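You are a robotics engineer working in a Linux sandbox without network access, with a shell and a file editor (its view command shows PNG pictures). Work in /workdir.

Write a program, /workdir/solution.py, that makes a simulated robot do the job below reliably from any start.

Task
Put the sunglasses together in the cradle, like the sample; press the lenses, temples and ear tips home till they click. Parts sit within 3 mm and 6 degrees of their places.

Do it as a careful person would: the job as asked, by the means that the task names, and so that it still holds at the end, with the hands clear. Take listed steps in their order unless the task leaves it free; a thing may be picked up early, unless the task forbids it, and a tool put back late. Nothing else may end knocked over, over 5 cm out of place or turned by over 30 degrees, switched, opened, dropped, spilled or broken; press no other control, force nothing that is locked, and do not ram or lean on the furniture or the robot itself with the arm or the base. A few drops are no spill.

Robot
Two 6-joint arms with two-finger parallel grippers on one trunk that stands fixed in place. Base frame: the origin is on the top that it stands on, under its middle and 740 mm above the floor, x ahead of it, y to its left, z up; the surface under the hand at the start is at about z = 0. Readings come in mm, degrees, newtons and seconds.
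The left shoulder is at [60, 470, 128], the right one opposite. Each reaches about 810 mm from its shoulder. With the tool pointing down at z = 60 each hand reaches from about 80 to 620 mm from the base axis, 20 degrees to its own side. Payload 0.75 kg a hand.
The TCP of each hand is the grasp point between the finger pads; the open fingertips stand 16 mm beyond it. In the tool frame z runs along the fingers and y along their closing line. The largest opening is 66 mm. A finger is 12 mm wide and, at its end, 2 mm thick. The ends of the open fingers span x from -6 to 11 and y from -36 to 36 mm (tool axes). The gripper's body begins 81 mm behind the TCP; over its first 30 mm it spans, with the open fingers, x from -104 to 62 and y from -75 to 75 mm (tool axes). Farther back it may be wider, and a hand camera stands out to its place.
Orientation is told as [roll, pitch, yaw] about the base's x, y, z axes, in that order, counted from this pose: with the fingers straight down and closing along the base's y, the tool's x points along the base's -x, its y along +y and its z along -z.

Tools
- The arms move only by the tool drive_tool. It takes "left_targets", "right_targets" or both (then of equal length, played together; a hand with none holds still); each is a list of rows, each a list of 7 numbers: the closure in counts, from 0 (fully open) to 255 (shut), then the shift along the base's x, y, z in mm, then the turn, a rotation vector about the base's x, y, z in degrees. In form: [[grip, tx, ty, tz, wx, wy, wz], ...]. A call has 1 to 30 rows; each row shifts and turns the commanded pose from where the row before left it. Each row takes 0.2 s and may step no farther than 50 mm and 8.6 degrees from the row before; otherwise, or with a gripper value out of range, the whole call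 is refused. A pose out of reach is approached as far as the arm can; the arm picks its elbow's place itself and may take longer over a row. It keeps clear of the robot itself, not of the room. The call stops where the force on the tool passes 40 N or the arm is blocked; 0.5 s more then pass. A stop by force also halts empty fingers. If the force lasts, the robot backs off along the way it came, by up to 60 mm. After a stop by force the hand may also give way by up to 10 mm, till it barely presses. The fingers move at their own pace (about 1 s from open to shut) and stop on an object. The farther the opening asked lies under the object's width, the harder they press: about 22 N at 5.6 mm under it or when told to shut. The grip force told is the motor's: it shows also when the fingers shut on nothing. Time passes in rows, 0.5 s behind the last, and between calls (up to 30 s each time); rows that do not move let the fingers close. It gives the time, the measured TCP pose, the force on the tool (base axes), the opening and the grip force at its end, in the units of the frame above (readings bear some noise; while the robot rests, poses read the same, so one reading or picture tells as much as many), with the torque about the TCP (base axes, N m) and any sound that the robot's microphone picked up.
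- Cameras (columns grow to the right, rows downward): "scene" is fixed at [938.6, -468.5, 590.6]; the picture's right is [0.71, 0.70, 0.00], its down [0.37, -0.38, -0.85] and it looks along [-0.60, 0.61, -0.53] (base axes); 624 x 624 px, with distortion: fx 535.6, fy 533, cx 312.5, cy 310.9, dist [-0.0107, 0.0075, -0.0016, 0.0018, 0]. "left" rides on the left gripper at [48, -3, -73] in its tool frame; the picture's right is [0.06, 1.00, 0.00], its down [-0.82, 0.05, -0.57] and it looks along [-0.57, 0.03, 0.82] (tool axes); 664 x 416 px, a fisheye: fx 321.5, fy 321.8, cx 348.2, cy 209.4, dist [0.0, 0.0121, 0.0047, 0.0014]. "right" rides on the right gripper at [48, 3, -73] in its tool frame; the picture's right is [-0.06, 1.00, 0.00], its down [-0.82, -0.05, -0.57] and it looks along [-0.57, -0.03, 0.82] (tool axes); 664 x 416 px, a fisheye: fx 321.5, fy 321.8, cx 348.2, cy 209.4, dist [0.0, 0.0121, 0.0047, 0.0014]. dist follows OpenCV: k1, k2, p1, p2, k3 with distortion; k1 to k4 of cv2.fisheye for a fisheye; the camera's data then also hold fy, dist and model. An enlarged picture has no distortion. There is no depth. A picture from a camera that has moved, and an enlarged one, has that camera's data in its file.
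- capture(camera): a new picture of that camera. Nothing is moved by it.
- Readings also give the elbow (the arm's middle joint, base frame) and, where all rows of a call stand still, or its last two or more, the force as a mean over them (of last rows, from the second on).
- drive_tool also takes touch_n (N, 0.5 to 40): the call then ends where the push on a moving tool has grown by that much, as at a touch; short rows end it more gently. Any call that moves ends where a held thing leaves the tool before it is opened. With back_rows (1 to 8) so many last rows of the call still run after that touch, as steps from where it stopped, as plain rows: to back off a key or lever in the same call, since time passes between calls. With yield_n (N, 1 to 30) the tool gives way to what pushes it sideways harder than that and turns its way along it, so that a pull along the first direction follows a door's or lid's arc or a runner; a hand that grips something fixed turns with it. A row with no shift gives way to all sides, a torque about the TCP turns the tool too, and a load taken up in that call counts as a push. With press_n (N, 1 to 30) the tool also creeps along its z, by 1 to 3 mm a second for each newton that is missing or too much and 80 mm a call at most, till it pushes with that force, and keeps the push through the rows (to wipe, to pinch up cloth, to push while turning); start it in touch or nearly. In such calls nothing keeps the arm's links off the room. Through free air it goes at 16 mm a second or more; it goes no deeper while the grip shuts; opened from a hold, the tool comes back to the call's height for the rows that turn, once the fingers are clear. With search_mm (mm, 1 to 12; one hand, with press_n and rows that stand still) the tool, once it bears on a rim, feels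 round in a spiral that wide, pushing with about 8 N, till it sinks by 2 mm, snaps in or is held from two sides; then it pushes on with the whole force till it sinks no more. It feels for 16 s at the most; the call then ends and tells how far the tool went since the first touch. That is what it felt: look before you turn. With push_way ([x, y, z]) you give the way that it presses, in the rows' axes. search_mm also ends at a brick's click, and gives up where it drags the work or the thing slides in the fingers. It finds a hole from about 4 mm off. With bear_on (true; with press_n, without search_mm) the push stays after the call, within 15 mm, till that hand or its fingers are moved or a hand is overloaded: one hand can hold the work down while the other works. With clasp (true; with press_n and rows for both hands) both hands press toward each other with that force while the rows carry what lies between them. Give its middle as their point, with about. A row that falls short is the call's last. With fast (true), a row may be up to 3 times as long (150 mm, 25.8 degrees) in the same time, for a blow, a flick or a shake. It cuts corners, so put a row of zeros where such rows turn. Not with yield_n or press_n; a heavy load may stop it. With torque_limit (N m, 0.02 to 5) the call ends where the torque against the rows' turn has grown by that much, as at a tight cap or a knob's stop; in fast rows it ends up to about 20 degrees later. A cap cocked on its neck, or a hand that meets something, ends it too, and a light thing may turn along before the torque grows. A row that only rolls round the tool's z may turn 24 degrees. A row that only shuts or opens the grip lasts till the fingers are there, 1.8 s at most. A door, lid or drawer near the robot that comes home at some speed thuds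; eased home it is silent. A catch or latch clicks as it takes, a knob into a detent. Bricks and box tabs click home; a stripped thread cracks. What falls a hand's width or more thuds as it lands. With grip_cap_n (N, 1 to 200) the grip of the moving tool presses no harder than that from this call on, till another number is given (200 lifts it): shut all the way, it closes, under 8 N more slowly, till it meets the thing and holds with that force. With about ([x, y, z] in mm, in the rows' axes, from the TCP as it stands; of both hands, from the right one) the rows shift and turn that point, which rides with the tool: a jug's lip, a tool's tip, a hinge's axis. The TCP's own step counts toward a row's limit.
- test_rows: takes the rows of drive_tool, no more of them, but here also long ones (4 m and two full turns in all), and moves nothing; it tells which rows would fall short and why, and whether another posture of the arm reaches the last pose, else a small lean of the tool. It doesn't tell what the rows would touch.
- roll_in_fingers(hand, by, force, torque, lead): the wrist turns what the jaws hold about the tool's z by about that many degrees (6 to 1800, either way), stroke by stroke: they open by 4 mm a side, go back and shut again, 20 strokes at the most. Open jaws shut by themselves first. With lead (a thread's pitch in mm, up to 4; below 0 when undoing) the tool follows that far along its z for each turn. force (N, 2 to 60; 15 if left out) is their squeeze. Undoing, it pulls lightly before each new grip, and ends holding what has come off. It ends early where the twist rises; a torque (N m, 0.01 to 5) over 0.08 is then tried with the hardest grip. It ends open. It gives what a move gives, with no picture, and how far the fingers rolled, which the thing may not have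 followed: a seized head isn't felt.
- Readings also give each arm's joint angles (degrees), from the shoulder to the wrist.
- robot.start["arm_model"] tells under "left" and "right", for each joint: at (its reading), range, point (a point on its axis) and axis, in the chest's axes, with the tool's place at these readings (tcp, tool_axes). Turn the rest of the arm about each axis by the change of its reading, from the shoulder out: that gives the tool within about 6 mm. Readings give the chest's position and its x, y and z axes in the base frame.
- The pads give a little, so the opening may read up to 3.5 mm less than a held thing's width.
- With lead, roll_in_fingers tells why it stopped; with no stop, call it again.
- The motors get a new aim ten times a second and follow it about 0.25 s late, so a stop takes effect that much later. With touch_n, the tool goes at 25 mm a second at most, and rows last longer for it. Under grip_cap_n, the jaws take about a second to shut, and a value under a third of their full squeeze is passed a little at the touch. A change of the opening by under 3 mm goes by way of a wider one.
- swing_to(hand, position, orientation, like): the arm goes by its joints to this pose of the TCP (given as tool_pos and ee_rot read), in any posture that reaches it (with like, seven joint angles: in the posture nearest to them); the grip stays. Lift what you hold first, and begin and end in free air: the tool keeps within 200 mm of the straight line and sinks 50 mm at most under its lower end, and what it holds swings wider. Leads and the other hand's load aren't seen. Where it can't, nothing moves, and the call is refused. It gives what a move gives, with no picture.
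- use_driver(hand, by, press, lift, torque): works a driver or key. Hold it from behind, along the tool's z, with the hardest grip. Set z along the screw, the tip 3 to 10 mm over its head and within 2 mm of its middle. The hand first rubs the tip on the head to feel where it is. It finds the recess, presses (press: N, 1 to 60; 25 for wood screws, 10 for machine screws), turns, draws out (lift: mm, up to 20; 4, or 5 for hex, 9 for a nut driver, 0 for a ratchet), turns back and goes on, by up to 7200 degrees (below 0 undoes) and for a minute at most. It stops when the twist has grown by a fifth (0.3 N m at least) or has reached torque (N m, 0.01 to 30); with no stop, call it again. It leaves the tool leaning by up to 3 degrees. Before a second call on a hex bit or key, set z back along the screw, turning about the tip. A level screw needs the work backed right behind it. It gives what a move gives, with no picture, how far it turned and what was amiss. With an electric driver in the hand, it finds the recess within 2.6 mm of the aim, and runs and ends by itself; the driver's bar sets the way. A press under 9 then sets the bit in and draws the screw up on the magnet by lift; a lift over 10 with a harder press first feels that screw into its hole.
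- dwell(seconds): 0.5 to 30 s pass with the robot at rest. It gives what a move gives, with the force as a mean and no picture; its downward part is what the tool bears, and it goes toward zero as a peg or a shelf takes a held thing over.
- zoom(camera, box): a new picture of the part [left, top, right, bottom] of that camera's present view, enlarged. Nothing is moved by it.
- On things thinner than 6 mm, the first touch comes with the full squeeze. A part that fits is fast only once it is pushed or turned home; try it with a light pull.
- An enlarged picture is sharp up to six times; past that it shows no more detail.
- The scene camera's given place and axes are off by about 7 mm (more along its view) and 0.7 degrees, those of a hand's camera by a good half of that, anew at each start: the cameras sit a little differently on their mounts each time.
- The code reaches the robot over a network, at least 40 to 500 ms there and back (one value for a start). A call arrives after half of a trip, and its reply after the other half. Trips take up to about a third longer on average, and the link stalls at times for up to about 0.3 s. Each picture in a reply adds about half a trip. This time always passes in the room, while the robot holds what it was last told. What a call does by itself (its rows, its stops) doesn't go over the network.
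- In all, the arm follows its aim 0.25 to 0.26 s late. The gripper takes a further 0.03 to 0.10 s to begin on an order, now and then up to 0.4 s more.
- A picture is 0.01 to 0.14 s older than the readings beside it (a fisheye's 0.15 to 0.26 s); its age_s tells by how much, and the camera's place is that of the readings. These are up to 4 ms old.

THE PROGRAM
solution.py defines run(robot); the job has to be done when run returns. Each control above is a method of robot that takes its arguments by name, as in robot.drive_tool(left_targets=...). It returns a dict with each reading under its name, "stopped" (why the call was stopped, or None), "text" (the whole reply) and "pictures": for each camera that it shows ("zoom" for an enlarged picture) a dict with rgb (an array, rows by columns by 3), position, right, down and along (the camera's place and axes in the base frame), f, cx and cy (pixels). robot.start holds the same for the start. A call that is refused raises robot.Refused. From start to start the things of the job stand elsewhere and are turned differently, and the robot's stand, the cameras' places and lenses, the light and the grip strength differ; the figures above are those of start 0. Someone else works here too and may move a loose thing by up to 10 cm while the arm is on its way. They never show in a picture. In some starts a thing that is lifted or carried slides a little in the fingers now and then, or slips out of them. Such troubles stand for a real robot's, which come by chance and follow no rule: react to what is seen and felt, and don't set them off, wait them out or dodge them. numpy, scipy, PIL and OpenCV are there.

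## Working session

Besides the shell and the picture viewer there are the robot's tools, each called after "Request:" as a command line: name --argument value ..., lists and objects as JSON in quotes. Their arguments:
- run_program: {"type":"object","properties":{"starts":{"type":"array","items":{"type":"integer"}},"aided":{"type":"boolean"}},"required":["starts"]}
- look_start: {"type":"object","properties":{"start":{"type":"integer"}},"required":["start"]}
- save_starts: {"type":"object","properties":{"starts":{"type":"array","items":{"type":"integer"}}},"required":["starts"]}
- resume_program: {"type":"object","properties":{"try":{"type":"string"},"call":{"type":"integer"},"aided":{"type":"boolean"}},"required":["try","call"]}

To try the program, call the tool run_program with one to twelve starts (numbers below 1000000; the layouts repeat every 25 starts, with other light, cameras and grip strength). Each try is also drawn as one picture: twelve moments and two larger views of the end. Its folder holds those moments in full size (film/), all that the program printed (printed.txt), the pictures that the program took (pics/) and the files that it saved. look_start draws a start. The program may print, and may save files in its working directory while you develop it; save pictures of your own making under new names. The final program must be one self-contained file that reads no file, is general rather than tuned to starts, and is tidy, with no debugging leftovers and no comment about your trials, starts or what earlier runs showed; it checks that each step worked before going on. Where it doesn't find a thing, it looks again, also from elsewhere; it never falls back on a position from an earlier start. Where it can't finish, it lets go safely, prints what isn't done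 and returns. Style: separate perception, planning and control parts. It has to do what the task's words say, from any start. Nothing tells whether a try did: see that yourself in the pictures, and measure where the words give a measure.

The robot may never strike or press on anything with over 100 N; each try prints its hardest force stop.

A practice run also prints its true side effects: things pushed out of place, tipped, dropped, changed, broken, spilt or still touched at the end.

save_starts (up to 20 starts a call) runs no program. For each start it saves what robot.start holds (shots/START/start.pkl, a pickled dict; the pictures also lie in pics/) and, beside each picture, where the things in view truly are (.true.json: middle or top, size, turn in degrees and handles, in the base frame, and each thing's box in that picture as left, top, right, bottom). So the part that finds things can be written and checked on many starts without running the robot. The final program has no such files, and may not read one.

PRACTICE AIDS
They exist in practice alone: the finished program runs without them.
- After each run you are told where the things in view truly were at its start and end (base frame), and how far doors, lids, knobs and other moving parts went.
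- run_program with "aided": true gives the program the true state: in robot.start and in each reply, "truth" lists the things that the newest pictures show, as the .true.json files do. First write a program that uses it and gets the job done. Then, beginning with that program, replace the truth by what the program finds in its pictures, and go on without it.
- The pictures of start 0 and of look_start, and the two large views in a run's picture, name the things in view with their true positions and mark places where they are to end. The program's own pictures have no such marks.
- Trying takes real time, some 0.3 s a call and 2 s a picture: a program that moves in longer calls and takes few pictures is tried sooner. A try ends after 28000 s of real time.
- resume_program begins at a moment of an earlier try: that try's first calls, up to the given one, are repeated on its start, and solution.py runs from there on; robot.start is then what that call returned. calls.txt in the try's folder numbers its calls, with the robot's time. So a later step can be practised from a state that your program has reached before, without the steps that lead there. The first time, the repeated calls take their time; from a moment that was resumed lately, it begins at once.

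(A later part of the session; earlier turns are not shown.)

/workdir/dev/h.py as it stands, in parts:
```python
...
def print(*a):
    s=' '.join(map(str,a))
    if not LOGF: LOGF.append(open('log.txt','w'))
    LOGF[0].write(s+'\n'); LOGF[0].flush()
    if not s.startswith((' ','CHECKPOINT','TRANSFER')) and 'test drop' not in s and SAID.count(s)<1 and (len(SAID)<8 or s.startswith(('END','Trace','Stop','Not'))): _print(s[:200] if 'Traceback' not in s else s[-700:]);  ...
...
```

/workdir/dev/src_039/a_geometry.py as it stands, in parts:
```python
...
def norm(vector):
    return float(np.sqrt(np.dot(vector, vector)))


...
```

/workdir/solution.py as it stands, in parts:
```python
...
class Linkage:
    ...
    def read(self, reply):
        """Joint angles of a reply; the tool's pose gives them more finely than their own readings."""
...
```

```bash
cd /workdir && cat > dev/lint.py <<'EOF'
import ast,re,collections,sys
src=open('/workdir/solution.py').read()
t=ast.parse(src)
loads=collections.Counter()
for n in ast.walk(t):
    if isinstance(n,ast.Name) and isinstance(n.ctx,ast.Load): loads[n.id]+=1
    if isinstance(n,ast.Attribute) and isinstance(n.ctx,ast.Load): loads[n.attr]+=1
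    if isinstance(n,ast.keyword) and n.arg: loads['kw:'+n.arg]+=1
for n in ast.walk(t):
    if isinstance(n,(ast.Import,ast.ImportFrom)):
        for a in n.names:
            nm=(a.asname or a.name).split('.')[0]
            if not loads[nm]: print('unused import',nm,n.lineno)
    if isinstance(n,(ast.FunctionDef,ast.ClassDef)) and not loads[n.name] and not n.name.startswith('__'):
        print('unused def',n.name,n.lineno)
    if isinstance(n,ast.Attribute) and isinstance(n.ctx,ast.Store) and not loads[n.attr]:
        print('unused attr',n.attr,n.lineno)
    if isinstance(n,ast.Name) and isinstance(n.ctx,ast.Store) and not loads[n.id] and n.id!='_':
        print('unused name',n.id,n.lineno)
for f in ast.walk(t):
    if isinstance(f,ast.FunctionDef):
        l={n.id for n in ast.walk(f) if isinstance(n,ast.Name) and isinstance(n.ctx,ast.Load)}
        s={n.id for n in ast.walk(f) if isinstance(n,ast.Name) and isinstance(n.ctx,ast.Store)}|{a.arg for a in f.args.args}
        for x in s-l-{'_','self'}: print('unused local',f.name,x,f.lineno)
import builtins
defined={n.id for n in ast.walk(t) if isinstance(n,ast.Name) and isinstance(n.ctx,ast.Store)}|{n.name for n in ast.walk(t) if isinstance(n,(ast.FunctionDef,ast.ClassDef))}|{a.arg for a in ast.walk(t) if isinstance(a,ast.arg)}|{(a.asname or a.name).split('.')[0] for n in ast.walk(t) if isinstance(n,(ast.Import,ast.ImportFrom)) for a in n.names}|{n.name for n in ast.walk(t) if isinstance(n,ast.ExceptHandler)}|set(dir(builtins))
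for n in ast.walk(t):
    if isinstance(n,ast.Name) and n.id not in defined: print('undefined',n.id,n.lineno)
L=src.split('\n')
for i,l in enumerate(L):
    if l.startswith('# ====') and L[i+1].startswith('# ') and L[i+2].startswith('# ===') and (L[i-1] or L[i-2] or not L[i-3]): print('spacing',i+1)
    if l!=l.rstrip(): print('trailing',i+1)
names=collections.Counter(n.name for n in t.body if isinstance(n,(ast.FunctionDef,ast.ClassDef)))
print([k for k,v in names.items() if v>1])
EOF
python3 dev/lint.py; grep -n '^# ' solution.py | grep -v '====' | head -60
```

```text
spacing 12
[]
13:# Geometry. Lengths are in mm, angles in radians, poses are 4 x 4 matrices.
219:# Models: the robot.
309:# Models: the things of the job. In each, x runs to the glasses' right, y to the brow and z up.
493:# The gap between a lens and its rim shows no clear edge, so it is taken as a piece of the frame.
536:# Perception: fitting a shape's outline to a picture.
869:# Perception: a Kalman filter over the things' poses and the errors of the robot's readings.
1308:# Planning: free room, routes and grips.
1573:# Control: one arm.
1746:# Control: the job.
```

```bash
cd /workdir && awk 'length>130 {print FILENAME": "FNR": "$0}' src/*.py | grep -v DEV; for f in src/*.py; do echo "== $f"; head -4 $f; tail -3 $f | cat -A | cut -c1-80; done
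```

```text
src/c_things.py: 38:     return [patch(lower, 0, GREEN), patch(upper, LENS_THICKNESS, GREEN), (stack((lower, 0), (upper, 1), (upper, LENS_THICKNESS - 0.02)), PLAIN)]
src/c_things.py: 144:     yield Part("lens", lens, grips, spread((2, 2, 1), 3), place("frame", LENS_MIDDLE, 2.9), place("lens tray", (-44, -44.3, 16), 0))
src/d_search.py: 16:         maps = np.dstack([reddish * (1 - alike), np.where(known, 0.8 * black * (1 - alike), dim * (1 - reddish)), np.maximum(clear, known)])
src/f_world.py: 96:         heights = np.array([[SHAPES[name].height_at(point) + self.pose(name)[2, 3] for point in carry(inverse(self.pose(name)), points)]
src/f_world.py: 97:                             for name in self.parents if name not in self.family(without) and self.pose(name)[2, 2] > 0.9]).reshape(-1, len(points))
src/f_world.py: 142:         result |= {(name, "gap"): (gap, self.pose("frame")) for name, gap in LENS_GAPS.items() if self.parents.get(name) == "frame"}
src/g_eyes.py: 210:             world.belief.learn(world.camera(camera).inverse() @ middle, np.zeros(6), np.diag(spread((7, 7, 20), (40, 40, 6)) ** -2))
src/h_plan.py: 104:                     + [(0, way * y, z, radius) for way in (-1, 1) for y, z, radius in ((40, -95, 50), (42, -45, 38), (30, -5, 30))])
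src/h_plan.py: 178:             if carry(tool, HAND_BODY.points)[:, 2].min() > place.depth + 5 and self.rooms[side].allows(q := self.rooms[side].linkage.solve(tool)):
src/h_plan.py: 191:         failures = sum(np.interp(norm(difference(tool, other) / spread(20, 20)), (1, 1.1, 10), (1, 0.3, 0)) for other in self.failed)
src/h_plan.py: 209:         """Places for the part, in these poses, that keep clear of all edges and lie between the things, where there must be table."""
src/m_job.py: 190:                 if name not in PARTS or not self.face(side, spot, 170, plumb=True) or self.eyes.search(side, [name], 0.5, (spot, 50)):
src/m_job.py: 204:             seen = self.eyes.track(side, name) and max(self.eyes.look(eye, name).support for eye in (side, "scene")) > least_support
== src/a_geometry.py
import contextlib
import functools
import itertools
import re
    return np.arctan2(frame[1, 0], frame[0, 0])$
$
$
== src/a_shape.py
PLAIN, RED, GREEN, GOLD, BLACK, STEEL, STROKE, HOLLOW = range(8)


class Shape:
    return [(carry(frame, corners), colour) for corners, colour in solids]$
$
$
== src/b_robot.py
# ======================================================================================
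# Models: the robot.
# ======================================================================================

        return q + np.linalg.lstsq(system, np.r_[difference(tool, self.tool(q)),
$
$
== src/c_things.py
# ======================================================================================
# Models: the things of the job. In each, x runs to the glasses' right, y to the brow and z up.
# ======================================================================================

MARKS = list_marks()$
$
$
== src/d_edges.py
# ======================================================================================
# Perception: fitting a shape's outline to a picture.
# ======================================================================================

            reach = np.maximum(reach * 0.65, 3)$
$
$
== src/d_search.py
class TableView:
    """A wide picture laid out as seen from above, in which to look for things by their marks."""

    CORNER, CELL, ROWS, COLUMNS, BORDER = np.array([-330, -600]), 3.0, 320, 400, 36
        return best$
$
$
== src/e_belief.py
# ======================================================================================
# Perception: a Kalman filter over the things' poses and the errors of the robot's readings.
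# ======================================================================================

        return other$
$
$
== src/f_world.py
class World:
    """Where the hands, the cameras and the things truly are. Each thing is placed in its parent:
    another thing, a hand, or the table (None)."""

        return result$
$
$
== src/g_eyes.py
@dataclass
class Match:
    """How well a pose of a thing explains a picture, and a snapshot of the world with the thing there."""
    merit: float
        return sorted(matches, key=lambda match: -match.merit)$
$
$
== src/h_plan.py
# ======================================================================================
# Planning: free room, routes and grips.
# ======================================================================================

    return None$
$
$
== src/k_arm.py
# ======================================================================================
# Control: one arm.
# ======================================================================================

            self.drive([self.aim])$
$
$
== src/m_job.py
# ======================================================================================
# Control: the job.
# ======================================================================================

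$
def run(robot):$
    Job(robot).run()$
```

Request:
run_program --starts '[199,200,201,202,203,204,205,206,207,208,209,210]'

```text
start 199: the program ran to its end; ended at 500 s after 393 calls; force stops 0; side effects: none; picture: runs/040_start199/film.png
truly, at the start (base frame, mm): frame cradle middle [162.0, -37.0, 11.0], turned 163.0 degrees; sunglasses frame middle [-29.0, -209.0, 14.0], turned -99.0 degrees; left tinted lens middle [136.0, -233.0, 19.0], turned 87.0 degrees; right tinted lens middle [132.0, -322.0, 19.0], turned 87.0 degrees; left temple middle [111.0, 223.0, 62.0], turned 95.0 degrees; right temple middle [104.0, 301.0, 62.0], turned 95.0 degrees; ear tip middle [203.0, 230.0, 41.0], turned 95.0 degrees; ear tip middle [196.0, 310.0, 41.0], turned 95.0 degrees; job tray middle [153.0, 266.0, 14.0], turned 95.0 degrees; job tray middle [90.0, -275.0, 8.0], turned 87.0 degrees
truly, at the end (base frame, mm): frame cradle middle [162.0, -37.0, 11.0], turned 163.0 degrees; sunglasses frame middle [162.0, -36.0, 21.0], turned 162.0 degrees; left tinted lens middle [195.0, -47.0, 19.0], turned 162.0 degrees; right tinted lens middle [129.0, -25.0, 19.0], turned 162.0 degrees; left temple middle [223.0, -67.0, 71.0], turned 161.0 degrees; right temple middle [94.0, -25.0, 71.0], turned 164.0 degrees; ear tip middle [223.0, -60.0, 134.0], turned 161.0 degrees; ear tip middle [98.0, -18.0, 134.0], turned 164.0 degrees; job tray middle [153.0, 262.0, 14.0], turned 94.0 degrees; job tray middle [90.0, -275.0, 8.0], turned 87.0 degrees
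right lens: the right arm falls short
right lens: the right arm falls short
right temple: it has slid in the fingers

start 200: the program ran to its end; ended at 438 s after 342 calls; force stops 0; side effects: none; picture: runs/040_start200/film.png
truly, at the start (base frame, mm): frame cradle middle [418.0, 111.0, 11.0], turned -135.0 degrees; sunglasses frame middle [240.0, -226.0, 20.0], turned -94.0 degrees; left tinted lens middle [354.0, -172.0, 19.0], turned 116.0 degrees; right tinted lens middle [392.0, -252.0, 19.0], turned 116.0 degrees; left temple middle [333.0, 305.0, 62.0], turned 87.0 degrees; right temple middle [337.0, 383.0, 62.0], turned 87.0 degrees; ear tip middle [425.0, 299.0, 41.0], turned 87.0 degrees; ear tip middle [430.0, 379.0, 41.0], turned 87.0 degrees; job tray middle [380.0, 342.0, 14.0], turned 87.0 degrees; job tray middle [333.0, -232.0, 8.0], turned 116.0 degrees; mounted sample middle [93.0, 150.0, 90.0], turned 97.0 degrees
truly, at the end (base frame, mm): frame cradle middle [418.0, 111.0, 11.0], turned -135.0 degrees; sunglasses frame middle [418.0, 112.0, 21.0], turned -136.0 degrees; left tinted lens middle [443.0, 136.0, 19.0], turned -136.0 degrees; right tinted lens middle [393.0, 88.0, 19.0], turned -135.0 degrees; left temple middle [474.0, 152.0, 71.0], turned -137.0 degrees; right temple middle [377.0, 57.0, 71.0], turned -134.0 degrees; ear tip middle [467.0, 156.0, 134.0], turned -135.0 degrees; ear tip middle [373.0, 64.0, 134.0], turned -133.0 degrees; job tray middle [381.0, 338.0, 14.0], turned 87.0 degrees; job tray middle [333.0, -232.0, 8.0], turned 116.0 degrees; mounted sample middle [93.0, 150.0, 90.0], turned 97.0 degrees

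start 201: the program ran to its end; ended at 459 s after 336 calls; force stops 0; side effects: none; picture: runs/040_start201/film.png
truly, at the start (base frame, mm): frame cradle middle [177.0, 9.0, 11.0], turned -57.0 degrees; sunglasses frame middle [-46.0, -279.0, 17.0], turned -14.0 degrees; left tinted lens middle [82.0, -241.0, 19.0], turned 88.0 degrees; right tinted lens middle [79.0, -330.0, 19.0], turned 88.0 degrees; left temple middle [5.0, 255.0, 62.0], turned 65.0 degrees; right temple middle [39.0, 326.0, 62.0], turned 65.0 degrees; ear tip middle [88.0, 215.0, 41.0], turned 65.0 degrees; ear tip middle [123.0, 288.0, 41.0], turned 65.0 degrees; job tray middle [63.0, 271.0, 14.0], turned 65.0 degrees; job tray middle [36.0, -284.0, 8.0], turned 88.0 degrees
truly, at the end (base frame, mm): frame cradle middle [177.0, 9.0, 11.0], turned -57.0 degrees; sunglasses frame middle [178.0, 10.0, 21.0], turned -57.0 degrees; left tinted lens middle [159.0, 39.0, 19.0], turned -57.0 degrees; right tinted lens middle [197.0, -19.0, 19.0], turned -57.0 degrees; left temple middle [149.0, 72.0, 71.0], turned -57.0 degrees; right temple middle [223.0, -41.0, 71.0], turned -57.0 degrees; ear tip middle [144.0, 66.0, 135.0], turned -58.0 degrees; ear tip middle [216.0, -44.0, 134.0], turned -56.0 degrees; job tray middle [61.0, 268.0, 14.0], turned 64.0 degrees; job tray middle [36.0, -284.0, 8.0], turned 88.0 degrees

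start 202: the program ran to its end; ended at 529 s after 375 calls; force stops 0; side effects: none; picture: runs/040_start202/film.png
truly, at the start (base frame, mm): frame cradle middle [188.0, -43.0, 11.0], turned 81.0 degrees; sunglasses frame middle [-38.0, -263.0, 20.0], turned -157.0 degrees; left tinted lens middle [91.0, -226.0, 19.0], turned 86.0 degrees; right tinted lens middle [84.0, -314.0, 19.0], turned 86.0 degrees; left temple middle [106.0, 184.0, 62.0], turned 91.0 degrees; right temple middle [105.0, 262.0, 62.0], turned 91.0 degrees; ear tip middle [198.0, 185.0, 41.0], turned 91.0 degrees; ear tip middle [197.0, 265.0, 41.0], turned 91.0 degrees; job tray middle [150.0, 224.0, 14.0], turned 91.0 degrees; job tray middle [43.0, -266.0, 8.0], turned 86.0 degrees
truly, at the end (base frame, mm): frame cradle middle [188.0, -43.0, 11.0], turned 81.0 degrees; sunglasses frame middle [188.0, -44.0, 21.0], turned 82.0 degrees; left tinted lens middle [183.0, -78.0, 19.0], turned 81.0 degrees; right tinted lens middle [193.0, -9.0, 19.0], turned 80.0 degrees; left temple middle [169.0, -109.0, 71.0], turned 83.0 degrees; right temple middle [187.0, 25.0, 71.0], turned 83.0 degrees; ear tip middle [176.0, -108.0, 135.0], turned 82.0 degrees; ear tip middle [194.0, 22.0, 134.0], turned 83.0 degrees; job tray middle [152.0, 221.0, 14.0], turned 91.0 degrees; job tray middle [43.0, -266.0, 8.0], turned 86.0 degrees
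right lens: it has slid in the fingers
right lens: it has slid in the fingers

start 203: the program ran to its end; ended at 420 s after 344 calls; force stops 0; side effects: none; picture: runs/040_start203/film.png
truly, at the start (base frame, mm): frame cradle middle [212.0, 35.0, 11.0], turned -88.0 degrees; sunglasses frame middle [397.0, -5.0, 7.0], turned 111.0 degrees; left tinted lens middle [319.0, -178.0, 19.0], turned 104.0 degrees; right tinted lens middle [340.0, -264.0, 19.0], turned 104.0 degrees; left temple middle [239.0, 302.0, 62.0], turned 73.0 degrees; right temple middle [262.0, 377.0, 62.0], turned 73.0 degrees; ear tip middle [327.0, 274.0, 41.0], turned 73.0 degrees; ear tip middle [350.0, 351.0, 41.0], turned 73.0 degrees; job tray middle [286.0, -232.0, 8.0], turned 104.0 degrees; job tray middle [294.0, 326.0, 14.0], turned 73.0 degrees; mounted sample middle [56.0, 162.0, 90.0], turned 102.0 degrees
truly, at the end (base frame, mm): frame cradle middle [212.0, 35.0, 11.0], turned -88.0 degrees; sunglasses frame middle [212.0, 35.0, 21.0], turned -88.0 degrees; left tinted lens middle [211.0, 69.0, 19.0], turned -88.0 degrees; right tinted lens middle [213.0, 0.0, 19.0], turned -88.0 degrees; left temple middle [220.0, 103.0, 71.0], turned -89.0 degrees; right temple middle [224.0, -33.0, 71.0], turned -88.0 degrees; ear tip middle [213.0, 100.0, 134.0], turned -90.0 degrees; ear tip middle [217.0, -31.0, 134.0], turned -88.0 degrees; job tray middle [293.0, 325.0, 14.0], turned 73.0 degrees; job tray middle [286.0, -232.0, 8.0], turned 104.0 degrees

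start 204: the program ran to its end; ended at 359 s after 326 calls; force stops 0; side effects: none; picture: runs/040_start204/film.png
truly, at the start (base frame, mm): frame cradle middle [301.0, 16.0, 11.0], turned 24.0 degrees; sunglasses frame middle [160.0, -281.0, 14.0], turned -26.0 degrees; left tinted lens middle [343.0, -234.0, 19.0], turned 93.0 degrees; right tinted lens middle [348.0, -322.0, 19.0], turned 93.0 degrees; left temple middle [385.0, 246.0, 62.0], turned 86.0 degrees; right temple middle [390.0, 325.0, 62.0], turned 86.0 degrees; ear tip middle [477.0, 240.0, 41.0], turned 86.0 degrees; ear tip middle [482.0, 319.0, 41.0], turned 86.0 degrees; job tray middle [432.0, 283.0, 14.0], turned 86.0 degrees; mounted sample middle [111.0, -45.0, 90.0], turned 85.0 degrees; job tray middle [301.0, -281.0, 8.0], turned 93.0 degrees
truly, at the end (base frame, mm): frame cradle middle [301.0, 16.0, 11.0], turned 24.0 degrees; sunglasses frame middle [301.0, 16.0, 21.0], turned 23.0 degrees; left tinted lens middle [270.0, 2.0, 19.0], turned 23.0 degrees; right tinted lens middle [333.0, 30.0, 19.0], turned 22.0 degrees; left temple middle [235.0, -2.0, 71.0], turned 23.0 degrees; right temple middle [359.0, 52.0, 71.0], turned 24.0 degrees; ear tip middle [240.0, -7.0, 134.0], turned 24.0 degrees; ear tip middle [360.0, 45.0, 134.0], turned 24.0 degrees; job tray middle [301.0, -281.0, 8.0], turned 93.0 degrees; job tray middle [433.0, 281.0, 14.0], turned 86.0 degrees; face cloth middle [242.0, 758.0, 19.0], its own corners [[196.0, 859.0, 3.0], [189.0, 722.0, 6.0], [279.0, 630.0, 3.0], [319.0, 810.0, 4.0]], 32% lying open

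start 205: the program ran to its end; ended at 427 s after 358 calls; force stops 0; side effects: none; picture: runs/040_start205/film.png
truly, at the start (base frame, mm): frame cradle middle [427.0, -57.0, 11.0], turned -170.0 degrees; sunglasses frame middle [224.0, -402.0, 18.0], turned 69.0 degrees; left tinted lens middle [352.0, -257.0, 19.0], turned 102.0 degrees; right tinted lens middle [370.0, -344.0, 19.0], turned 102.0 degrees; left temple middle [325.0, 181.0, 62.0], turned 80.0 degrees; right temple middle [338.0, 258.0, 62.0], turned 80.0 degrees; ear tip middle [415.0, 164.0, 41.0], turned 80.0 degrees; ear tip middle [429.0, 243.0, 41.0], turned 80.0 degrees; job tray middle [376.0, 212.0, 14.0], turned 80.0 degrees; job tray middle [317.0, -309.0, 8.0], turned 102.0 degrees; mounted sample middle [63.0, -175.0, 90.0], turned 117.0 degrees
truly, at the end (base frame, mm): frame cradle middle [427.0, -57.0, 11.0], turned -170.0 degrees; sunglasses frame middle [426.0, -57.0, 21.0], turned -172.0 degrees; left tinted lens middle [461.0, -52.0, 19.0], turned -171.0 degrees; right tinted lens middle [392.0, -62.0, 19.0], turned -171.0 degrees; left temple middle [495.0, -57.0, 71.0], turned -172.0 degrees; right temple middle [361.0, -77.0, 71.0], turned -170.0 degrees; ear tip middle [492.0, -50.0, 134.0], turned -172.0 degrees; ear tip middle [362.0, -69.0, 134.0], turned -171.0 degrees; job tray middle [317.0, -309.0, 8.0], turned 102.0 degrees; job tray middle [375.0, 214.0, 14.0], turned 80.0 degrees; face cloth middle [192.0, 708.0, 19.0], its own corners [[146.0, 809.0, 3.0], [139.0, 672.0, 6.0], [229.0, 580.0, 3.0], [269.0, 760.0, 4.0]], 32% lying open

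start 206: the program ran to its end; ended at 532 s after 338 calls; force stops 0; side effects: none; picture: runs/040_start206/film.png
truly, at the start (base frame, mm): frame cradle middle [191.0, 71.0, 11.0], turned 76.0 degrees; sunglasses frame middle [212.0, 249.0, 17.0], turned -168.0 degrees; left tinted lens middle [90.0, 265.0, 19.0], turned -90.0 degrees; right tinted lens middle [90.0, 354.0, 19.0], turned -90.0 degrees; left temple middle [141.0, -206.0, 62.0], turned -75.0 degrees; right temple middle [162.0, -281.0, 62.0], turned -75.0 degrees; ear tip middle [52.0, -229.0, 41.0], turned -75.0 degrees; ear tip middle [73.0, -306.0, 41.0], turned -75.0 degrees; mounted sample middle [395.0, -73.0, 90.0], turned -105.0 degrees; job tray middle [108.0, -255.0, 14.0], turned -75.0 degrees; job tray middle [135.0, 309.0, 8.0], turned -90.0 degrees
truly, at the end (base frame, mm): frame cradle middle [191.0, 71.0, 11.0], turned 75.0 degrees; sunglasses frame middle [190.0, 70.0, 21.0], turned 75.0 degrees; left tinted lens middle [181.0, 37.0, 19.0], turned 74.0 degrees; right tinted lens middle [199.0, 104.0, 19.0], turned 73.0 degrees; left temple middle [163.0, 8.0, 71.0], turned 74.0 degrees; right temple middle [198.0, 138.0, 71.0], turned 75.0 degrees; ear tip middle [170.0, 8.0, 134.0], turned 75.0 degrees; ear tip middle [204.0, 134.0, 134.0], turned 74.0 degrees; job tray middle [135.0, 309.0, 8.0], turned -90.0 degrees; job tray middle [109.0, -250.0, 14.0], turned -76.0 degrees; face cloth middle [258.0, -758.0, 19.0], its own corners [[304.0, -859.0, 3.0], [311.0, -722.0, 6.0], [221.0, -630.0, 3.0], [181.0, -810.0, 4.0]], 32% lying open; mounted sample middle [395.0, -73.0, 90.0], turned -105.0 degrees; lens towel middle [439.0, -754.0, 14.0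], its own corners [[399.0, -726.0, 4.0], [375.0, -671.0, 22.0], [562.0, -745.0, 1.0], [469.0, -865.0, 4.0]], 37% lying open
right lens: it has slid in the fingers

start 207: the program ran to its end; ended at 672 s after 419 calls; force stops 0; side effects: none; picture: runs/040_start207/film.png
truly, at the start (base frame, mm): frame cradle middle [436.0, 48.0, 11.0], turned -60.0 degrees; sunglasses frame middle [264.0, -3.0, 7.0], turned 85.0 degrees; left tinted lens middle [423.0, -291.0, 19.0], turned 78.0 degrees; right tinted lens middle [404.0, -378.0, 19.0], turned 78.0 degrees; left temple middle [380.0, 256.0, 62.0], turned 99.0 degrees; right temple middle [367.0, 334.0, 62.0], turned 99.0 degrees; ear tip middle [471.0, 270.0, 41.0], turned 99.0 degrees; ear tip middle [458.0, 349.0, 41.0], turned 99.0 degrees; job tray middle [418.0, 302.0, 14.0], turned 99.0 degrees; mounted sample middle [131.0, -144.0, 90.0], turned 101.0 degrees; job tray middle [370.0, -325.0, 8.0], turned 78.0 degrees
truly, at the end (base frame, mm): frame cradle middle [436.0, 48.0, 11.0], turned -60.0 degrees; sunglasses frame middle [435.0, 48.0, 21.0], turned -60.0 degrees; left tinted lens middle [418.0, 79.0, 19.0], turned -59.0 degrees; right tinted lens middle [452.0, 18.0, 19.0], turned -61.0 degrees; left temple middle [411.0, 112.0, 71.0], turned -60.0 degrees; right temple middle [478.0, -5.0, 71.0], turned -61.0 degrees; ear tip middle [406.0, 107.0, 134.0], turned -61.0 degrees; ear tip middle [470.0, -7.0, 134.0], turned -60.0 degrees; job tray middle [370.0, -325.0, 8.0], turned 78.0 degrees; job tray middle [418.0, 301.0, 14.0], turned 98.0 degrees; mounted sample middle [131.0, -144.0, 90.0], turned 101.0 degrees; face cloth middle [242.0, 758.0, 19.0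], its own corners [[196.0, 859.0, 3.0], [189.0, 722.0, 6.0], [279.0, 630.0, 3.0], [319.0, 810.0, 4.0]], 32% lying open
left lens: the left lens is not seen where it was

start 208: the program ran to its end; ended at 527 s after 331 calls; force stops 0; side effects: none; picture: runs/040_start208/film.png
truly, at the start (base frame, mm): frame cradle middle [466.0, -26.0, 11.0], turned -73.0 degrees; sunglasses frame middle [401.0, -335.0, 14.0], turned 91.0 degrees; left tinted lens middle [326.0, -309.0, 19.0], turned 91.0 degrees; right tinted lens middle [328.0, -398.0, 19.0], turned 91.0 degrees; left temple middle [336.0, 184.0, 62.0], turned 118.0 degrees; right temple middle [299.0, 254.0, 62.0], turned 118.0 degrees; ear tip middle [418.0, 226.0, 41.0], turned 118.0 degrees; ear tip middle [381.0, 297.0, 41.0], turned 118.0 degrees; job tray middle [357.0, 240.0, 14.0], turned 118.0 degrees; job tray middle [283.0, -355.0, 8.0], turned 91.0 degrees; mounted sample middle [61.0, -186.0, 90.0], turned 52.0 degrees
truly, at the end (base frame, mm): frame cradle middle [466.0, -26.0, 11.0], turned -73.0 degrees; sunglasses frame middle [466.0, -25.0, 21.0], turned -73.0 degrees; left tinted lens middle [455.0, 8.0, 19.0], turned -72.0 degrees; right tinted lens middle [476.0, -59.0, 19.0], turned -73.0 degrees; left temple middle [455.0, 42.0, 71.0], turned -73.0 degrees; right temple middle [496.0, -87.0, 71.0], turned -74.0 degrees; ear tip middle [449.0, 38.0, 134.0], turned -72.0 degrees; ear tip middle [488.0, -87.0, 134.0], turned -74.0 degrees; job tray middle [283.0, -355.0, 8.0], turned 91.0 degrees; job tray middle [357.0, 241.0, 14.0], turned 117.0 degrees; mounted sample middle [61.0, -186.0, 90.0], turned 52.0 degrees

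start 209: the program ran to its end; ended at 481 s after 331 calls; force stops 0; side effects: none; picture: runs/040_start209/film.png
truly, at the start (base frame, mm): frame cradle middle [238.0, 32.0, 11.0], turned 97.0 degrees; sunglasses frame middle [6.0, 205.0, 13.0], turned 90.0 degrees; left tinted lens middle [86.0, 263.0, 19.0], turned -91.0 degrees; right tinted lens middle [88.0, 351.0, 19.0], turned -91.0 degrees; left temple middle [132.0, -248.0, 62.0], turned -103.0 degrees; right temple middle [114.0, -325.0, 62.0], turned -103.0 degrees; ear tip middle [43.0, -226.0, 41.0], turned -103.0 degrees; ear tip middle [24.0, -304.0, 41.0], turned -103.0 degrees; mounted sample middle [401.0, -38.0, 90.0], turned -72.0 degrees; job tray middle [80.0, -276.0, 14.0], turned -103.0 degrees; job tray middle [132.0, 306.0, 8.0], turned -91.0 degrees
truly, at the end (base frame, mm): frame cradle middle [238.0, 32.0, 11.0], turned 97.0 degrees; sunglasses frame middle [238.0, 32.0, 21.0], turned 97.0 degrees; left tinted lens middle [243.0, -3.0, 19.0], turned 97.0 degrees; right tinted lens middle [234.0, 66.0, 19.0], turned 97.0 degrees; left temple middle [237.0, -37.0, 71.0], turned 97.0 degrees; right temple middle [220.0, 98.0, 71.0], turned 97.0 degrees; ear tip middle [244.0, -34.0, 134.0], turned 97.0 degrees; ear tip middle [227.0, 97.0, 134.0], turned 99.0 degrees; job tray middle [132.0, 306.0, 8.0], turned -91.0 degrees; job tray middle [80.0, -272.0, 14.0], turned -104.0 degrees; face cloth middle [258.0, -758.0, 19.0], its own corners [[304.0, -859.0, 3.0], [311.0, -722.0, 6.0], [221.0, -630.0, 3.0], [182.0, -810.0, 4.0]], 32% lying open; lens towel middle [439.0, -753.0, 14.0], its own corners [[399.0, -726.0, 4.0], [375.0, -671.0, 22.0],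 [562.0, -745.0, 1.0], [469.0, -865.0, 4.0]], 37% lying open

start 210: the program ran to its end; ended at 580 s after 421 calls; force stops 0; side effects: none; picture: runs/040_start210/film.png
truly, at the start (base frame, mm): frame cradle middle [377.0, 142.0, 11.0], turned -177.0 degrees; sunglasses frame middle [230.0, -300.0, 18.0], turned -39.0 degrees; left tinted lens middle [354.0, -194.0, 19.0], turned 98.0 degrees; right tinted lens middle [366.0, -282.0, 19.0], turned 98.0 degrees; left temple middle [262.0, 294.0, 62.0], turned 91.0 degrees; right temple middle [261.0, 373.0, 62.0], turned 91.0 degrees; ear tip middle [354.0, 294.0, 41.0], turned 91.0 degrees; ear tip middle [354.0, 374.0, 41.0], turned 91.0 degrees; mounted sample middle [112.0, 154.0, 90.0], turned 93.0 degrees; job tray middle [307.0, 334.0, 14.0], turned 91.0 degrees; job tray middle [316.0, -244.0, 8.0], turned 98.0 degrees
truly, at the end (base frame, mm): frame cradle middle [377.0, 142.0, 11.0], turned -177.0 degrees; sunglasses frame middle [378.0, 143.0, 21.0], turned -177.0 degrees; left tinted lens middle [413.0, 144.0, 19.0], turned -177.0 degrees; right tinted lens middle [343.0, 141.0, 19.0], turned -177.0 degrees; left temple middle [446.0, 136.0, 71.0], turned -177.0 degrees; right temple middle [311.0, 129.0, 71.0], turned -177.0 degrees; ear tip middle [443.0, 143.0, 134.0], turned -174.0 degrees; ear tip middle [312.0, 137.0, 134.0], turned -178.0 degrees; job tray middle [306.0, 334.0, 14.0], turned 91.0 degrees; job tray middle [316.0, -244.0, 8.0], turned 98.0 degrees; mounted sample middle [112.0, 154.0, 90.0], turned 93.0 degrees
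right ear tip: it has slid in the fingers
```

View /workdir/runs/040_start210/film.png

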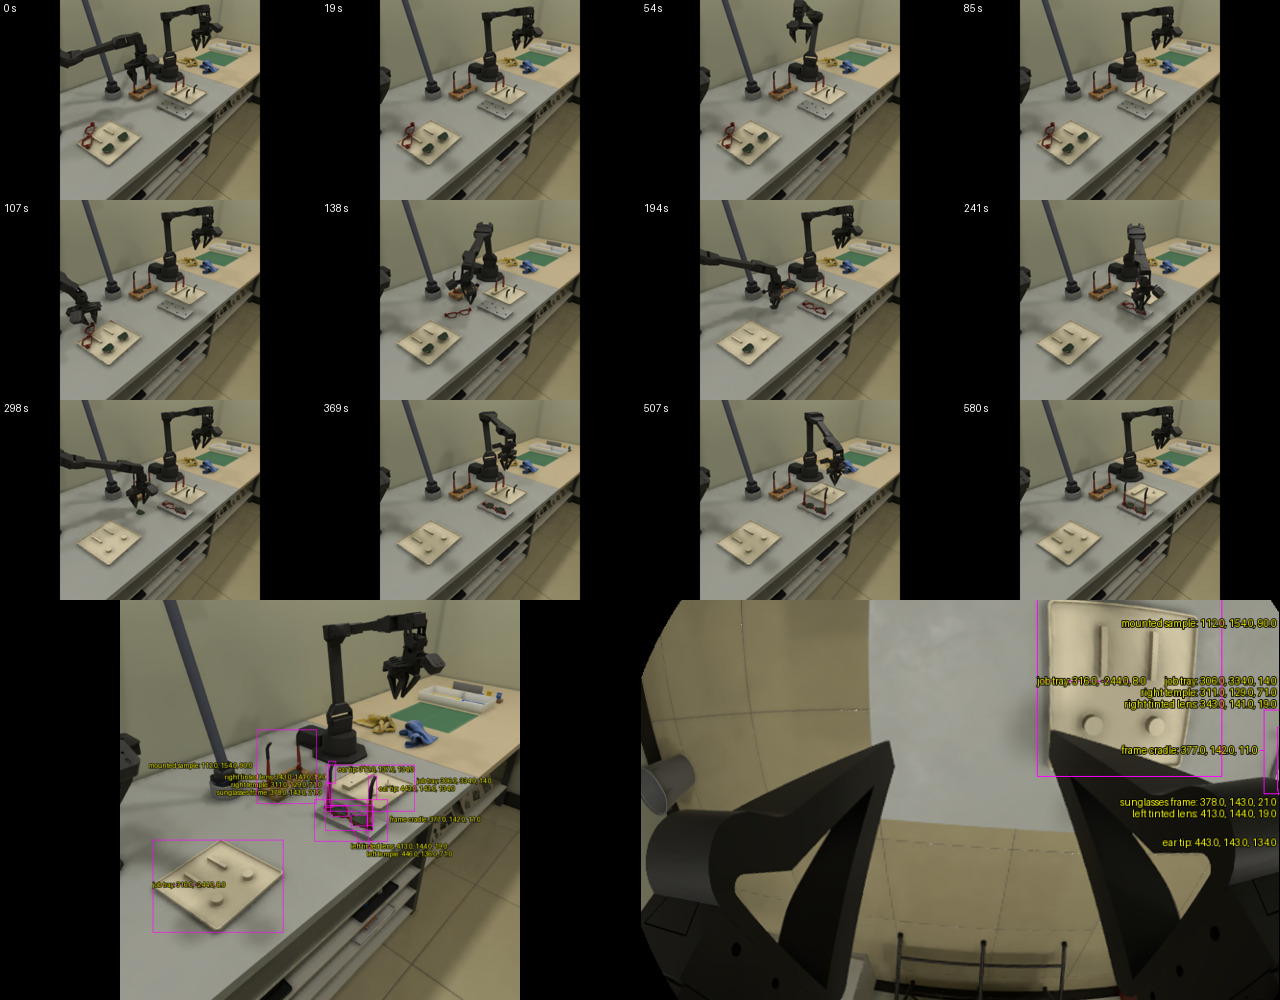

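```bash
cd /workdir; ls runs/040_start210 runs/040_start210/film; cat runs/040_start210/printed.txt; sed -n 125,175p src/c_things.py; grep -ci click runs/040_*/calls.txt; tail -3 runs/040_start210/calls.txt | cut -c1-300
```

```text
runs/040_start210:
calls.txt
film
film.png
pics
printed.txt
solution.py

runs/040_start210/film:
00_0s.png
01_19s.png
02_54s.png
03_85s.png
04_107s.png
05_138s.png
06_194s.png
07_241s.png
08_298s.png
09_369s.png
10_507s.png
11_580s.png
right ear tip: it has slid in the fingers
        grips += pinches(shape, (69.5 * way, SOCKET[1], 4), [0], (7.5, 45, 45), 16.7)
        grips += pinches(shape, (SOCKET[0] * way, SOCKET[1], 8), [90], (6, 36, 36), 12.8, 1.2)
    return Part("frame", shape, grips, spread(1, 2), Place("cradle", pose(), 6.9))


def sided_parts(side, way):
    lens, temple, tip = (Shape(solids if way > 0 else mirrored(solids))
                         for solids in (lens_solids(), temple_solids(), ear_tip_solids()))

    def place(parent, spot, depth):
        return Place(parent, pose(None, np.multiply(spot, (way, 1, 1))), depth)

    grips = pinches(lens, (1.0 * way, 0.1, 2.0), [3.6 * way], (4, 24, 24), 37.2)
    for first, last in (RIM_CORNERS[[(0, 2), (1, 3)], :] - LENS_MIDDLE[:2]) * (way, 1):
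        heading = np.arctan2(first[0] - last[0], last[1] - first[1]) / DEG
        grips += pinches(lens, np.r_[(first + last) / 2, 2.0], [heading], (4, 24, 24), norm(last - first) + 19.7, 1.2)
    for grip in pinches(lens, (1.0 * way, -0.1, 1.2), [-3.6 * way], (4, 48, 48), 37.2):
        if abs(grip.tool[2, 0]) > 0.5:
            grips.append(replace(grip, tool=LENS_TURNED_OVER @ grip.tool))
    yield Part("lens", lens, grips, spread((2, 2, 1), 3), place("frame", LENS_MIDDLE, 2.9), place("lens tray", (-44, -44.3, 16), 0))

    grips = []
    for height, cost in ((18, 0), (32, 0.5), (48, 1.2)):
        grips += pinches(temple, Z * height, [90], (5, 60, 60), 5.5, cost)
        grips += pinches(temple, Z * height, [0], (5, 60, 90), 14 - height / 15, cost + 0.5, short=1.0)
    yield Part("temple", temple, grips, spread((0.4, 0.4, 1), 4), place("frame", SOCKET - Z * SOCKET_DEPTH, SOCKET_DEPTH),
               place("temple tray", (40, 44.6, 11), 7))

    grips = []
    for height, cost in ((10, 0), (21, 0.7)):
        grips += pinches(tip, Z * height, range(15, 180, 15), (9, 65, 81), 10, cost)
        grips += pinches(tip, Z * height, [0], (5, 65, 90), 10, cost, short=-2.0)
    for grip in grips:
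        # Seen from its side, the hook does not show how it is turned in the fingers.
        grip.cost += 3 * unit(tip.centres[2] - carry(grip.tool, HAND_CAMERA))[0] ** 8
    yield Part("ear tip", tip, grips, spread((0.3, 0.3, 2), (1, 1, 15)), place(side + " temple", PIN_FOOT, PIN_LENGTH),
               place("temple tray", (40, -40.6, 12), 16))


def assembled(name):
    """A part's pose in the finished glasses."""
    return assembled(PARTS[name].seat.parent) @ PARTS[name].seat.pose if name in PARTS else pose()


def sample_solids():
    solids = [solid for name, part in PARTS.items() for solid in moved(assembled(name), part.shape.solids)]
    stand = box((-90, 90), (-45, 45), (-SAMPLE_HEIGHT, -0.3))
    return [(corners, PLAIN if colour == GREEN else colour) for corners, colour in solids] + [(stand, PLAIN)]


PARTS = {"frame": frame_part()} | {f"{side} {part.kind}": part for side, way in zip(SIDES, (-1, 1))
runs/040_start199/calls.txt:0
runs/040_start200/calls.txt:0
runs/040_start201/calls.txt:0
runs/040_start202/calls.txt:0
runs/040_start203/calls.txt:0
runs/040_start204/calls.txt:0
runs/040_start205/calls.txt:0
runs/040_start206/calls.txt:0
runs/040_start207/calls.txt:0
runs/040_start208/calls.txt:0
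runs/040_start209/calls.txt:0
runs/040_start210/calls.txt:0
419 575.8 s dwell
420 576.1 s zoom
421 579.4 s drive_tool
```

```bash
cd /workdir && cat > dev/tol.py <<'EOF'
"""usage: tol.py FILE ; lines: start | cradle x y yaw | frame | Llens | Rlens | Ltemple | Rtemple | tip | tip"""
import sys, numpy as np
rows=[[np.array(p.split(),float) for p in l.split('|')] for l in open(sys.argv[1]) if l.strip()]
def rel(a,b):
    t=np.radians(a[2]); R=np.array([[np.cos(t),np.sin(t)],[-np.sin(t),np.cos(t)]])
    return np.r_[R@(b[:2]-a[:2]),(b[2]-a[2]+180)%360-180]
F=np.array([[rel(r[2],p) for p in r[2:]] for r in rows]); C=np.array([[rel(r[1],p) for p in r[2:]] for r in rows])
m=F.mean(0); nom=np.zeros((7,3))
for i in (1,3,5):
    x=(m[i+1,0]-m[i,0])/2; y=(m[i,1]+m[i+1,1])/2; nom[i]=(-x,y,0); nom[i+1]=(x,y,0)
print(nom.round(1).tolist())
for r,f,c in zip(rows,F-nom,C-nom):
    print(int(r[0][0]),'from cradle: mm',np.linalg.norm(c[:,:2],axis=1).round(1),'deg',abs(c[:,2]).max(),' from frame max',np.linalg.norm(f[:,:2],axis=1).max().round(1))
EOF
cat > dev/r040.txt <<'EOF'
199|162 -37 163|162 -36 162|195 -47 162|129 -25 162|223 -67 161|94 -25 164|223 -60 161|98 -18 164
200|418 111 -135|418 112 -136|443 136 -136|393 88 -135|474 152 -137|377 57 -134|467 156 -135|373 64 -133
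201|177 9 -57|178 10 -57|159 39 -57|197 -19 -57|149 72 -57|223 -41 -57|144 66 -58|216 -44 -56
202|188 -43 81|188 -44 82|183 -78 81|193 -9 80|169 -109 83|187 25 83|176 -108 82|194 22 83
203|212 35 -88|212 35 -88|211 69 -88|213 0 -88|220 103 -89|224 -33 -88|213 100 -90|217 -31 -88
204|301 16 24|301 16 23|270 2 23|333 30 22|235 -2 23|359 52 24|240 -7 24|360 45 24
205|427 -57 -170|426 -57 -172|461 -52 -171|392 -62 -171|495 -57 -172|361 -77 -170|492 -50 -172|362 -69 -171
206|191 71 75|190 70 75|181 37 74|199 104 73|163 8 74|198 138 75|170 8 75|204 134 74
207|436 48 -60|435 48 -60|418 79 -59|452 18 -61|411 112 -60|478 -5 -61|406 107 -61|470 -7 -60
208|466 -26 -73|466 -25 -73|455 8 -72|476 -59 -73|455 42 -73|496 -87 -74|449 38 -72|488 -87 -74
209|238 32 97|238 32 97|243 -3 97|234 66 97|237 -37 97|220 98 97|244 -34 97|227 97 99
210|377 142 -177|378 143 -177|413 144 -177|343 141 -177|446 136 -177|311 129 -177|443 143 -174|312 137 -178
EOF
python3 dev/tol.py dev/r040.txt
```

```text
[[0.0, 0.0, 0.0], [-34.8, -0.0, 0.0], [34.8, -0.0, 0.0], [-67.7, 10.2, 0.0], [67.7, 10.2, 0.0], [-65.6, 2.9, 0.0], [65.6, 2.9, 0.0]]
199 from cradle: mm [1.  0.3 1.8 0.9 2.  1.4 2.6] deg 2.0  from frame max 1.1
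200 from cradle: mm [1.  0.6 1.6 1.  1.1 0.9 1.6] deg 2.0  from frame max 0.9
201 from cradle: mm [1.4 1.3 1.6 0.8 1.4 0.5 0.9] deg 1.0  from frame max 0.9
202 from cradle: mm [1.  0.8 0.6 1.8 1.6 1.3 1.4] deg 2.0  from frame max 0.8
203 from cradle: mm [0.  0.8 0.3 0.2 0.9 0.8 0.6] deg 2.0  from frame max 0.9
204 from cradle: mm [0.  0.8 0.3 0.2 0.9 1.  0.4] deg 2.0  from frame max 1.1
205 from cradle: mm [1.  1.1 1.3 1.8 2.1 1.5 2.4] deg 2.0  from frame max 1.0
206 from cradle: mm [1.4 1.1 1.2 0.7 1.2 1.3 1.6] deg 2.0  from frame max 0.8
207 from cradle: mm [1.  1.1 1.4 0.3 0.8 0.8 1.4] deg 1.0  from frame max 1.5
208 from cradle: mm [1.  1.1 0.3 1.  0.9 0.7 0.9] deg 1.0  from frame max 1.2
209 from cradle: mm [0.  0.9 0.6 1.  0.3 1.  0.3] deg 2.0  from frame max 1.0
210 from cradle: mm [1.4 1.3 1.1 1.1 1.3 0.6 1.4] deg 3.0  from frame max 0.9
```

```bash
cd /workdir && sed -n 33,39p src/c_things.py; echo ...; sed -n 8,20p src/d_search.py; echo ...; sed -n 90,100p src/f_world.py; echo ...; sed -n 136,147p src/f_world.py; echo ...; sed -n 203,215p src/g_eyes.py; echo ...; sed -n 100,106p src/h_plan.py; echo ...; sed -n 170,212p src/h_plan.py
```

```text
    return paired(half) + [(box((-7.5, 7.5), (7, 13.5), (0.5, 5)), RED)]


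def lens_solids():
    lower, upper = (rounded(RIM_CORNERS - LENS_MIDDLE[:2], radius) for radius in (9.3, 9.85))
    return [patch(lower, 0, GREEN), patch(upper, LENS_THICKNESS, GREEN), (stack((lower, 0), (upper, 1), (upper, LENS_THICKNESS - 0.02)), PLAIN)]

...
        self.picture, self.eye, self.layers = picture, eye, {}
        rgb = cv2.GaussianBlur(picture.rgb, (0, 0), 0.7)
        level, redness = np.log(rgb[..., 1] + 12), strength_of(np.array(RED), rgb)
        ground = cv2.morphologyEx(level, cv2.MORPH_CLOSE, np.ones((int(60 * picture.focal[0] / eye[2, 3]) | 1,) * 2))
        dim = np.clip((ground - level - 0.4) / 0.4, 0, 1)
        reddish = np.clip((redness - np.median(redness) - 0.1) / 0.2, 0, 1) * (ground - level > 0.15)
        clear = (1 - np.maximum(dim, reddish)) * (level > np.percentile(level, 70) - 1)
        black = cv2.erode(dim * (abs(redness - np.median(redness)) < 0.15), np.ones((3, 3)))
        maps = np.dstack([reddish * (1 - alike), np.where(known, 0.8 * black * (1 - alike), dim * (1 - reddish)), np.maximum(clear, known)])
        self.maps = cv2.dilate(maps * (1 - hidden[..., None]), np.ones((3, 3)))

    def points(self, level):
        return np.dstack(np.broadcast_arrays(*np.indices((self.ROWS, self.COLUMNS)), level)) * self.CELL + np.r_[self.CORNER, 0]
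...
        self.put(name, None, frame, spread(0, (0, 0, 30 * name.endswith("ear tip"))))
        doubt = spread((60, 60, 6), (7, 7, 20)) if name in PARTS else spread((60, 60, 0.1), (0.05, 0.05, 20))
        self.belief.loosen(name, doubt, pose(frame[:3, :3].T, SHAPES[name].centres.mean(0)))

    def ground(self, points, without):
        """The height under each point of the table, or of a low thing on it."""
        heights = np.array([[SHAPES[name].height_at(point) + self.pose(name)[2, 3] for point in carry(inverse(self.pose(name)), points)]
                            for name in self.parents if name not in self.family(without) and self.pose(name)[2, 2] > 0.9]).reshape(-1, len(points))
        return heights.max(0, initial=0, where=heights < 40)

    def raised(self, name, frame, eye):
...
    def load(self, side):
        return next((name for name, parent in self.parents.items() if parent == side), None)

    def bodies(self):
        """All that may stand in a camera's view, as shapes with their poses."""
        result = {name: (SHAPES[name], self.pose(name)) for name in self.parents}
        result |= {(name, "gap"): (gap, self.pose("frame")) for name, gap in LENS_GAPS.items() if self.parents.get(name) == "frame"}
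        for side in SIDES:
            tool, frames = self.tool(side), self.linkages[side].frames(self.joints[side])
            result[side] = fingers(self.openings[side]), tool
            result[side, "hand"] = HAND_BODY, tool
            result[side, "forearm"] = FOREARM_BODY, frames[3]
...
        world, before, matches = self.world, self.world.snapshot(), []
        world.lay(name, guesses[0][1])
        members = [member for member in world.family(name) if member in MARKS]
        picture = self.enlarge(camera, self.corners(members), 15)
        for score, frame in guesses:
            world.lay(name, frame)
            middle = world.estimate(name) @ pose(frame[:3, :3].T, SHAPES[name].centres.mean(0))
            world.belief.learn(world.camera(camera).inverse() @ middle, np.zeros(6), np.diag(spread((7, 7, 20), (40, 40, 6)) ** -2))
            fits = [self.fit(camera, picture, member) for member in members]
            support = np.average([fit.support for fit in fits], weights=[len(fit.outline.points) + 1 for fit in fits])
            merit = support + score / 2
            distinct = sum(fit.evidence for fit in fits) > Fit.LEAST_EVIDENCE and not any(map(world.on_sample, members))
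            if name in PARTS:
...
    """Balls that enclose an arm."""
    joints = world.linkages[side].frames(q)[:, :3, 3]
    links = np.vstack([np.linspace(joints[1], joints[2], 8), np.linspace(joints[2], joints[3], 8)])
    hand = np.array([(0, 0, -160, 50), (-65, 0, -110, 55), (45, 0, -85, 30)]
                    + [(0, way * y, z, radius) for way in (-1, 1) for y, z, radius in ((40, -95, 50), (42, -45, 38), (30, -5, 30))])
    return np.vstack([np.c_[links, np.full(16, 48)], np.c_[carry(world.tool(side, q), hand[:, :3]), hand[:, 3]]])

...

    def strains(self, place):
        """For each hold, its strain at a place; infinite where it does not reach."""
        if place.parent in SIDES:
            return np.array([0 if grip is self.present_grip else np.inf for _, grip in self.holds])
        frame, result = self.world.locate(place), np.full(len(self.holds), np.inf)
        for number, (side, grip) in enumerate(self.holds):
            tool = shifted(frame @ grip.tool, Z * place.depth)
            if carry(tool, HAND_BODY.points)[:, 2].min() > place.depth + 5 and self.rooms[side].allows(q := self.rooms[side].linkage.solve(tool)):
                result[number] = strain(q, tool)
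        return 0.3 * result if place is self.origin or place.depth == 0 else result + (place is not self.part.seat)

    def tightness(self, place, side, grip):
        """A cost for how narrowly the hand gets to a place and away; infinite if it does not."""
        if place.parent in SIDES:
            return 0.0
        if grip is not self.present_grip and not grip.clean:
            return np.inf
        room, tool = self.rooms[side], self.world.locate(place) @ grip.tool
        stations = [(shifted(tool, 1.5 * Z), 5), (shifted(tool, Z * (place.depth + 30)), 0)]
        stations += [(backed(tool, share * grip.retreat), 14) for share in (0.5, 1)]
        failures = sum(np.interp(norm(difference(tool, other) / spread(20, 20)), (1, 1.1, 10), (1, 0.3, 0)) for other in self.failed)
        q, cost = None, 0.0
        for tool, slack in stations:
            q = self.world.solve(side, tool, q)
            if not room.allows(q):
                return np.inf
            finger_gap, hand_gap = np.array(room.gaps(q, grip.width + slack)) + 2 * (grip is self.present_grip)
            if finger_gap < (-4 if place is self.origin else -0.5) or hand_gap < 5:
                return np.inf
            grazing = GRAZING_COST * (1 - finger_gap / 4) * (finger_gap < -0.5)
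            cost = max(cost, (8 / hand_gap) ** 2 + 1 / max(finger_gap + 1.5, 1) + grazing)
        return cost + FAILURE_COST * failures

    def stopovers(self):
        stores = [self.part.store] if self.part.store and self.origin.parent != self.part.store.parent else []
        return stores + self.free_places([rest for rest in resting_poses(self.name) if rest is not LENS_TURNED_OVER])

    def free_places(self, rests, count=40):
        """Places for the part, in these poses, that keep clear of all edges and lie between the things, where there must be table."""
        world, chance, places = self.world, np.random.default_rng(0), []
        posts = np.array([(0, 0)] + [linkage.shoulder[:2] for linkage in world.linkages.values()])
        edges = np.vstack([carry(world.pose(name), SHAPES[name].cloud) for name in world.parents if name != self.name])
```

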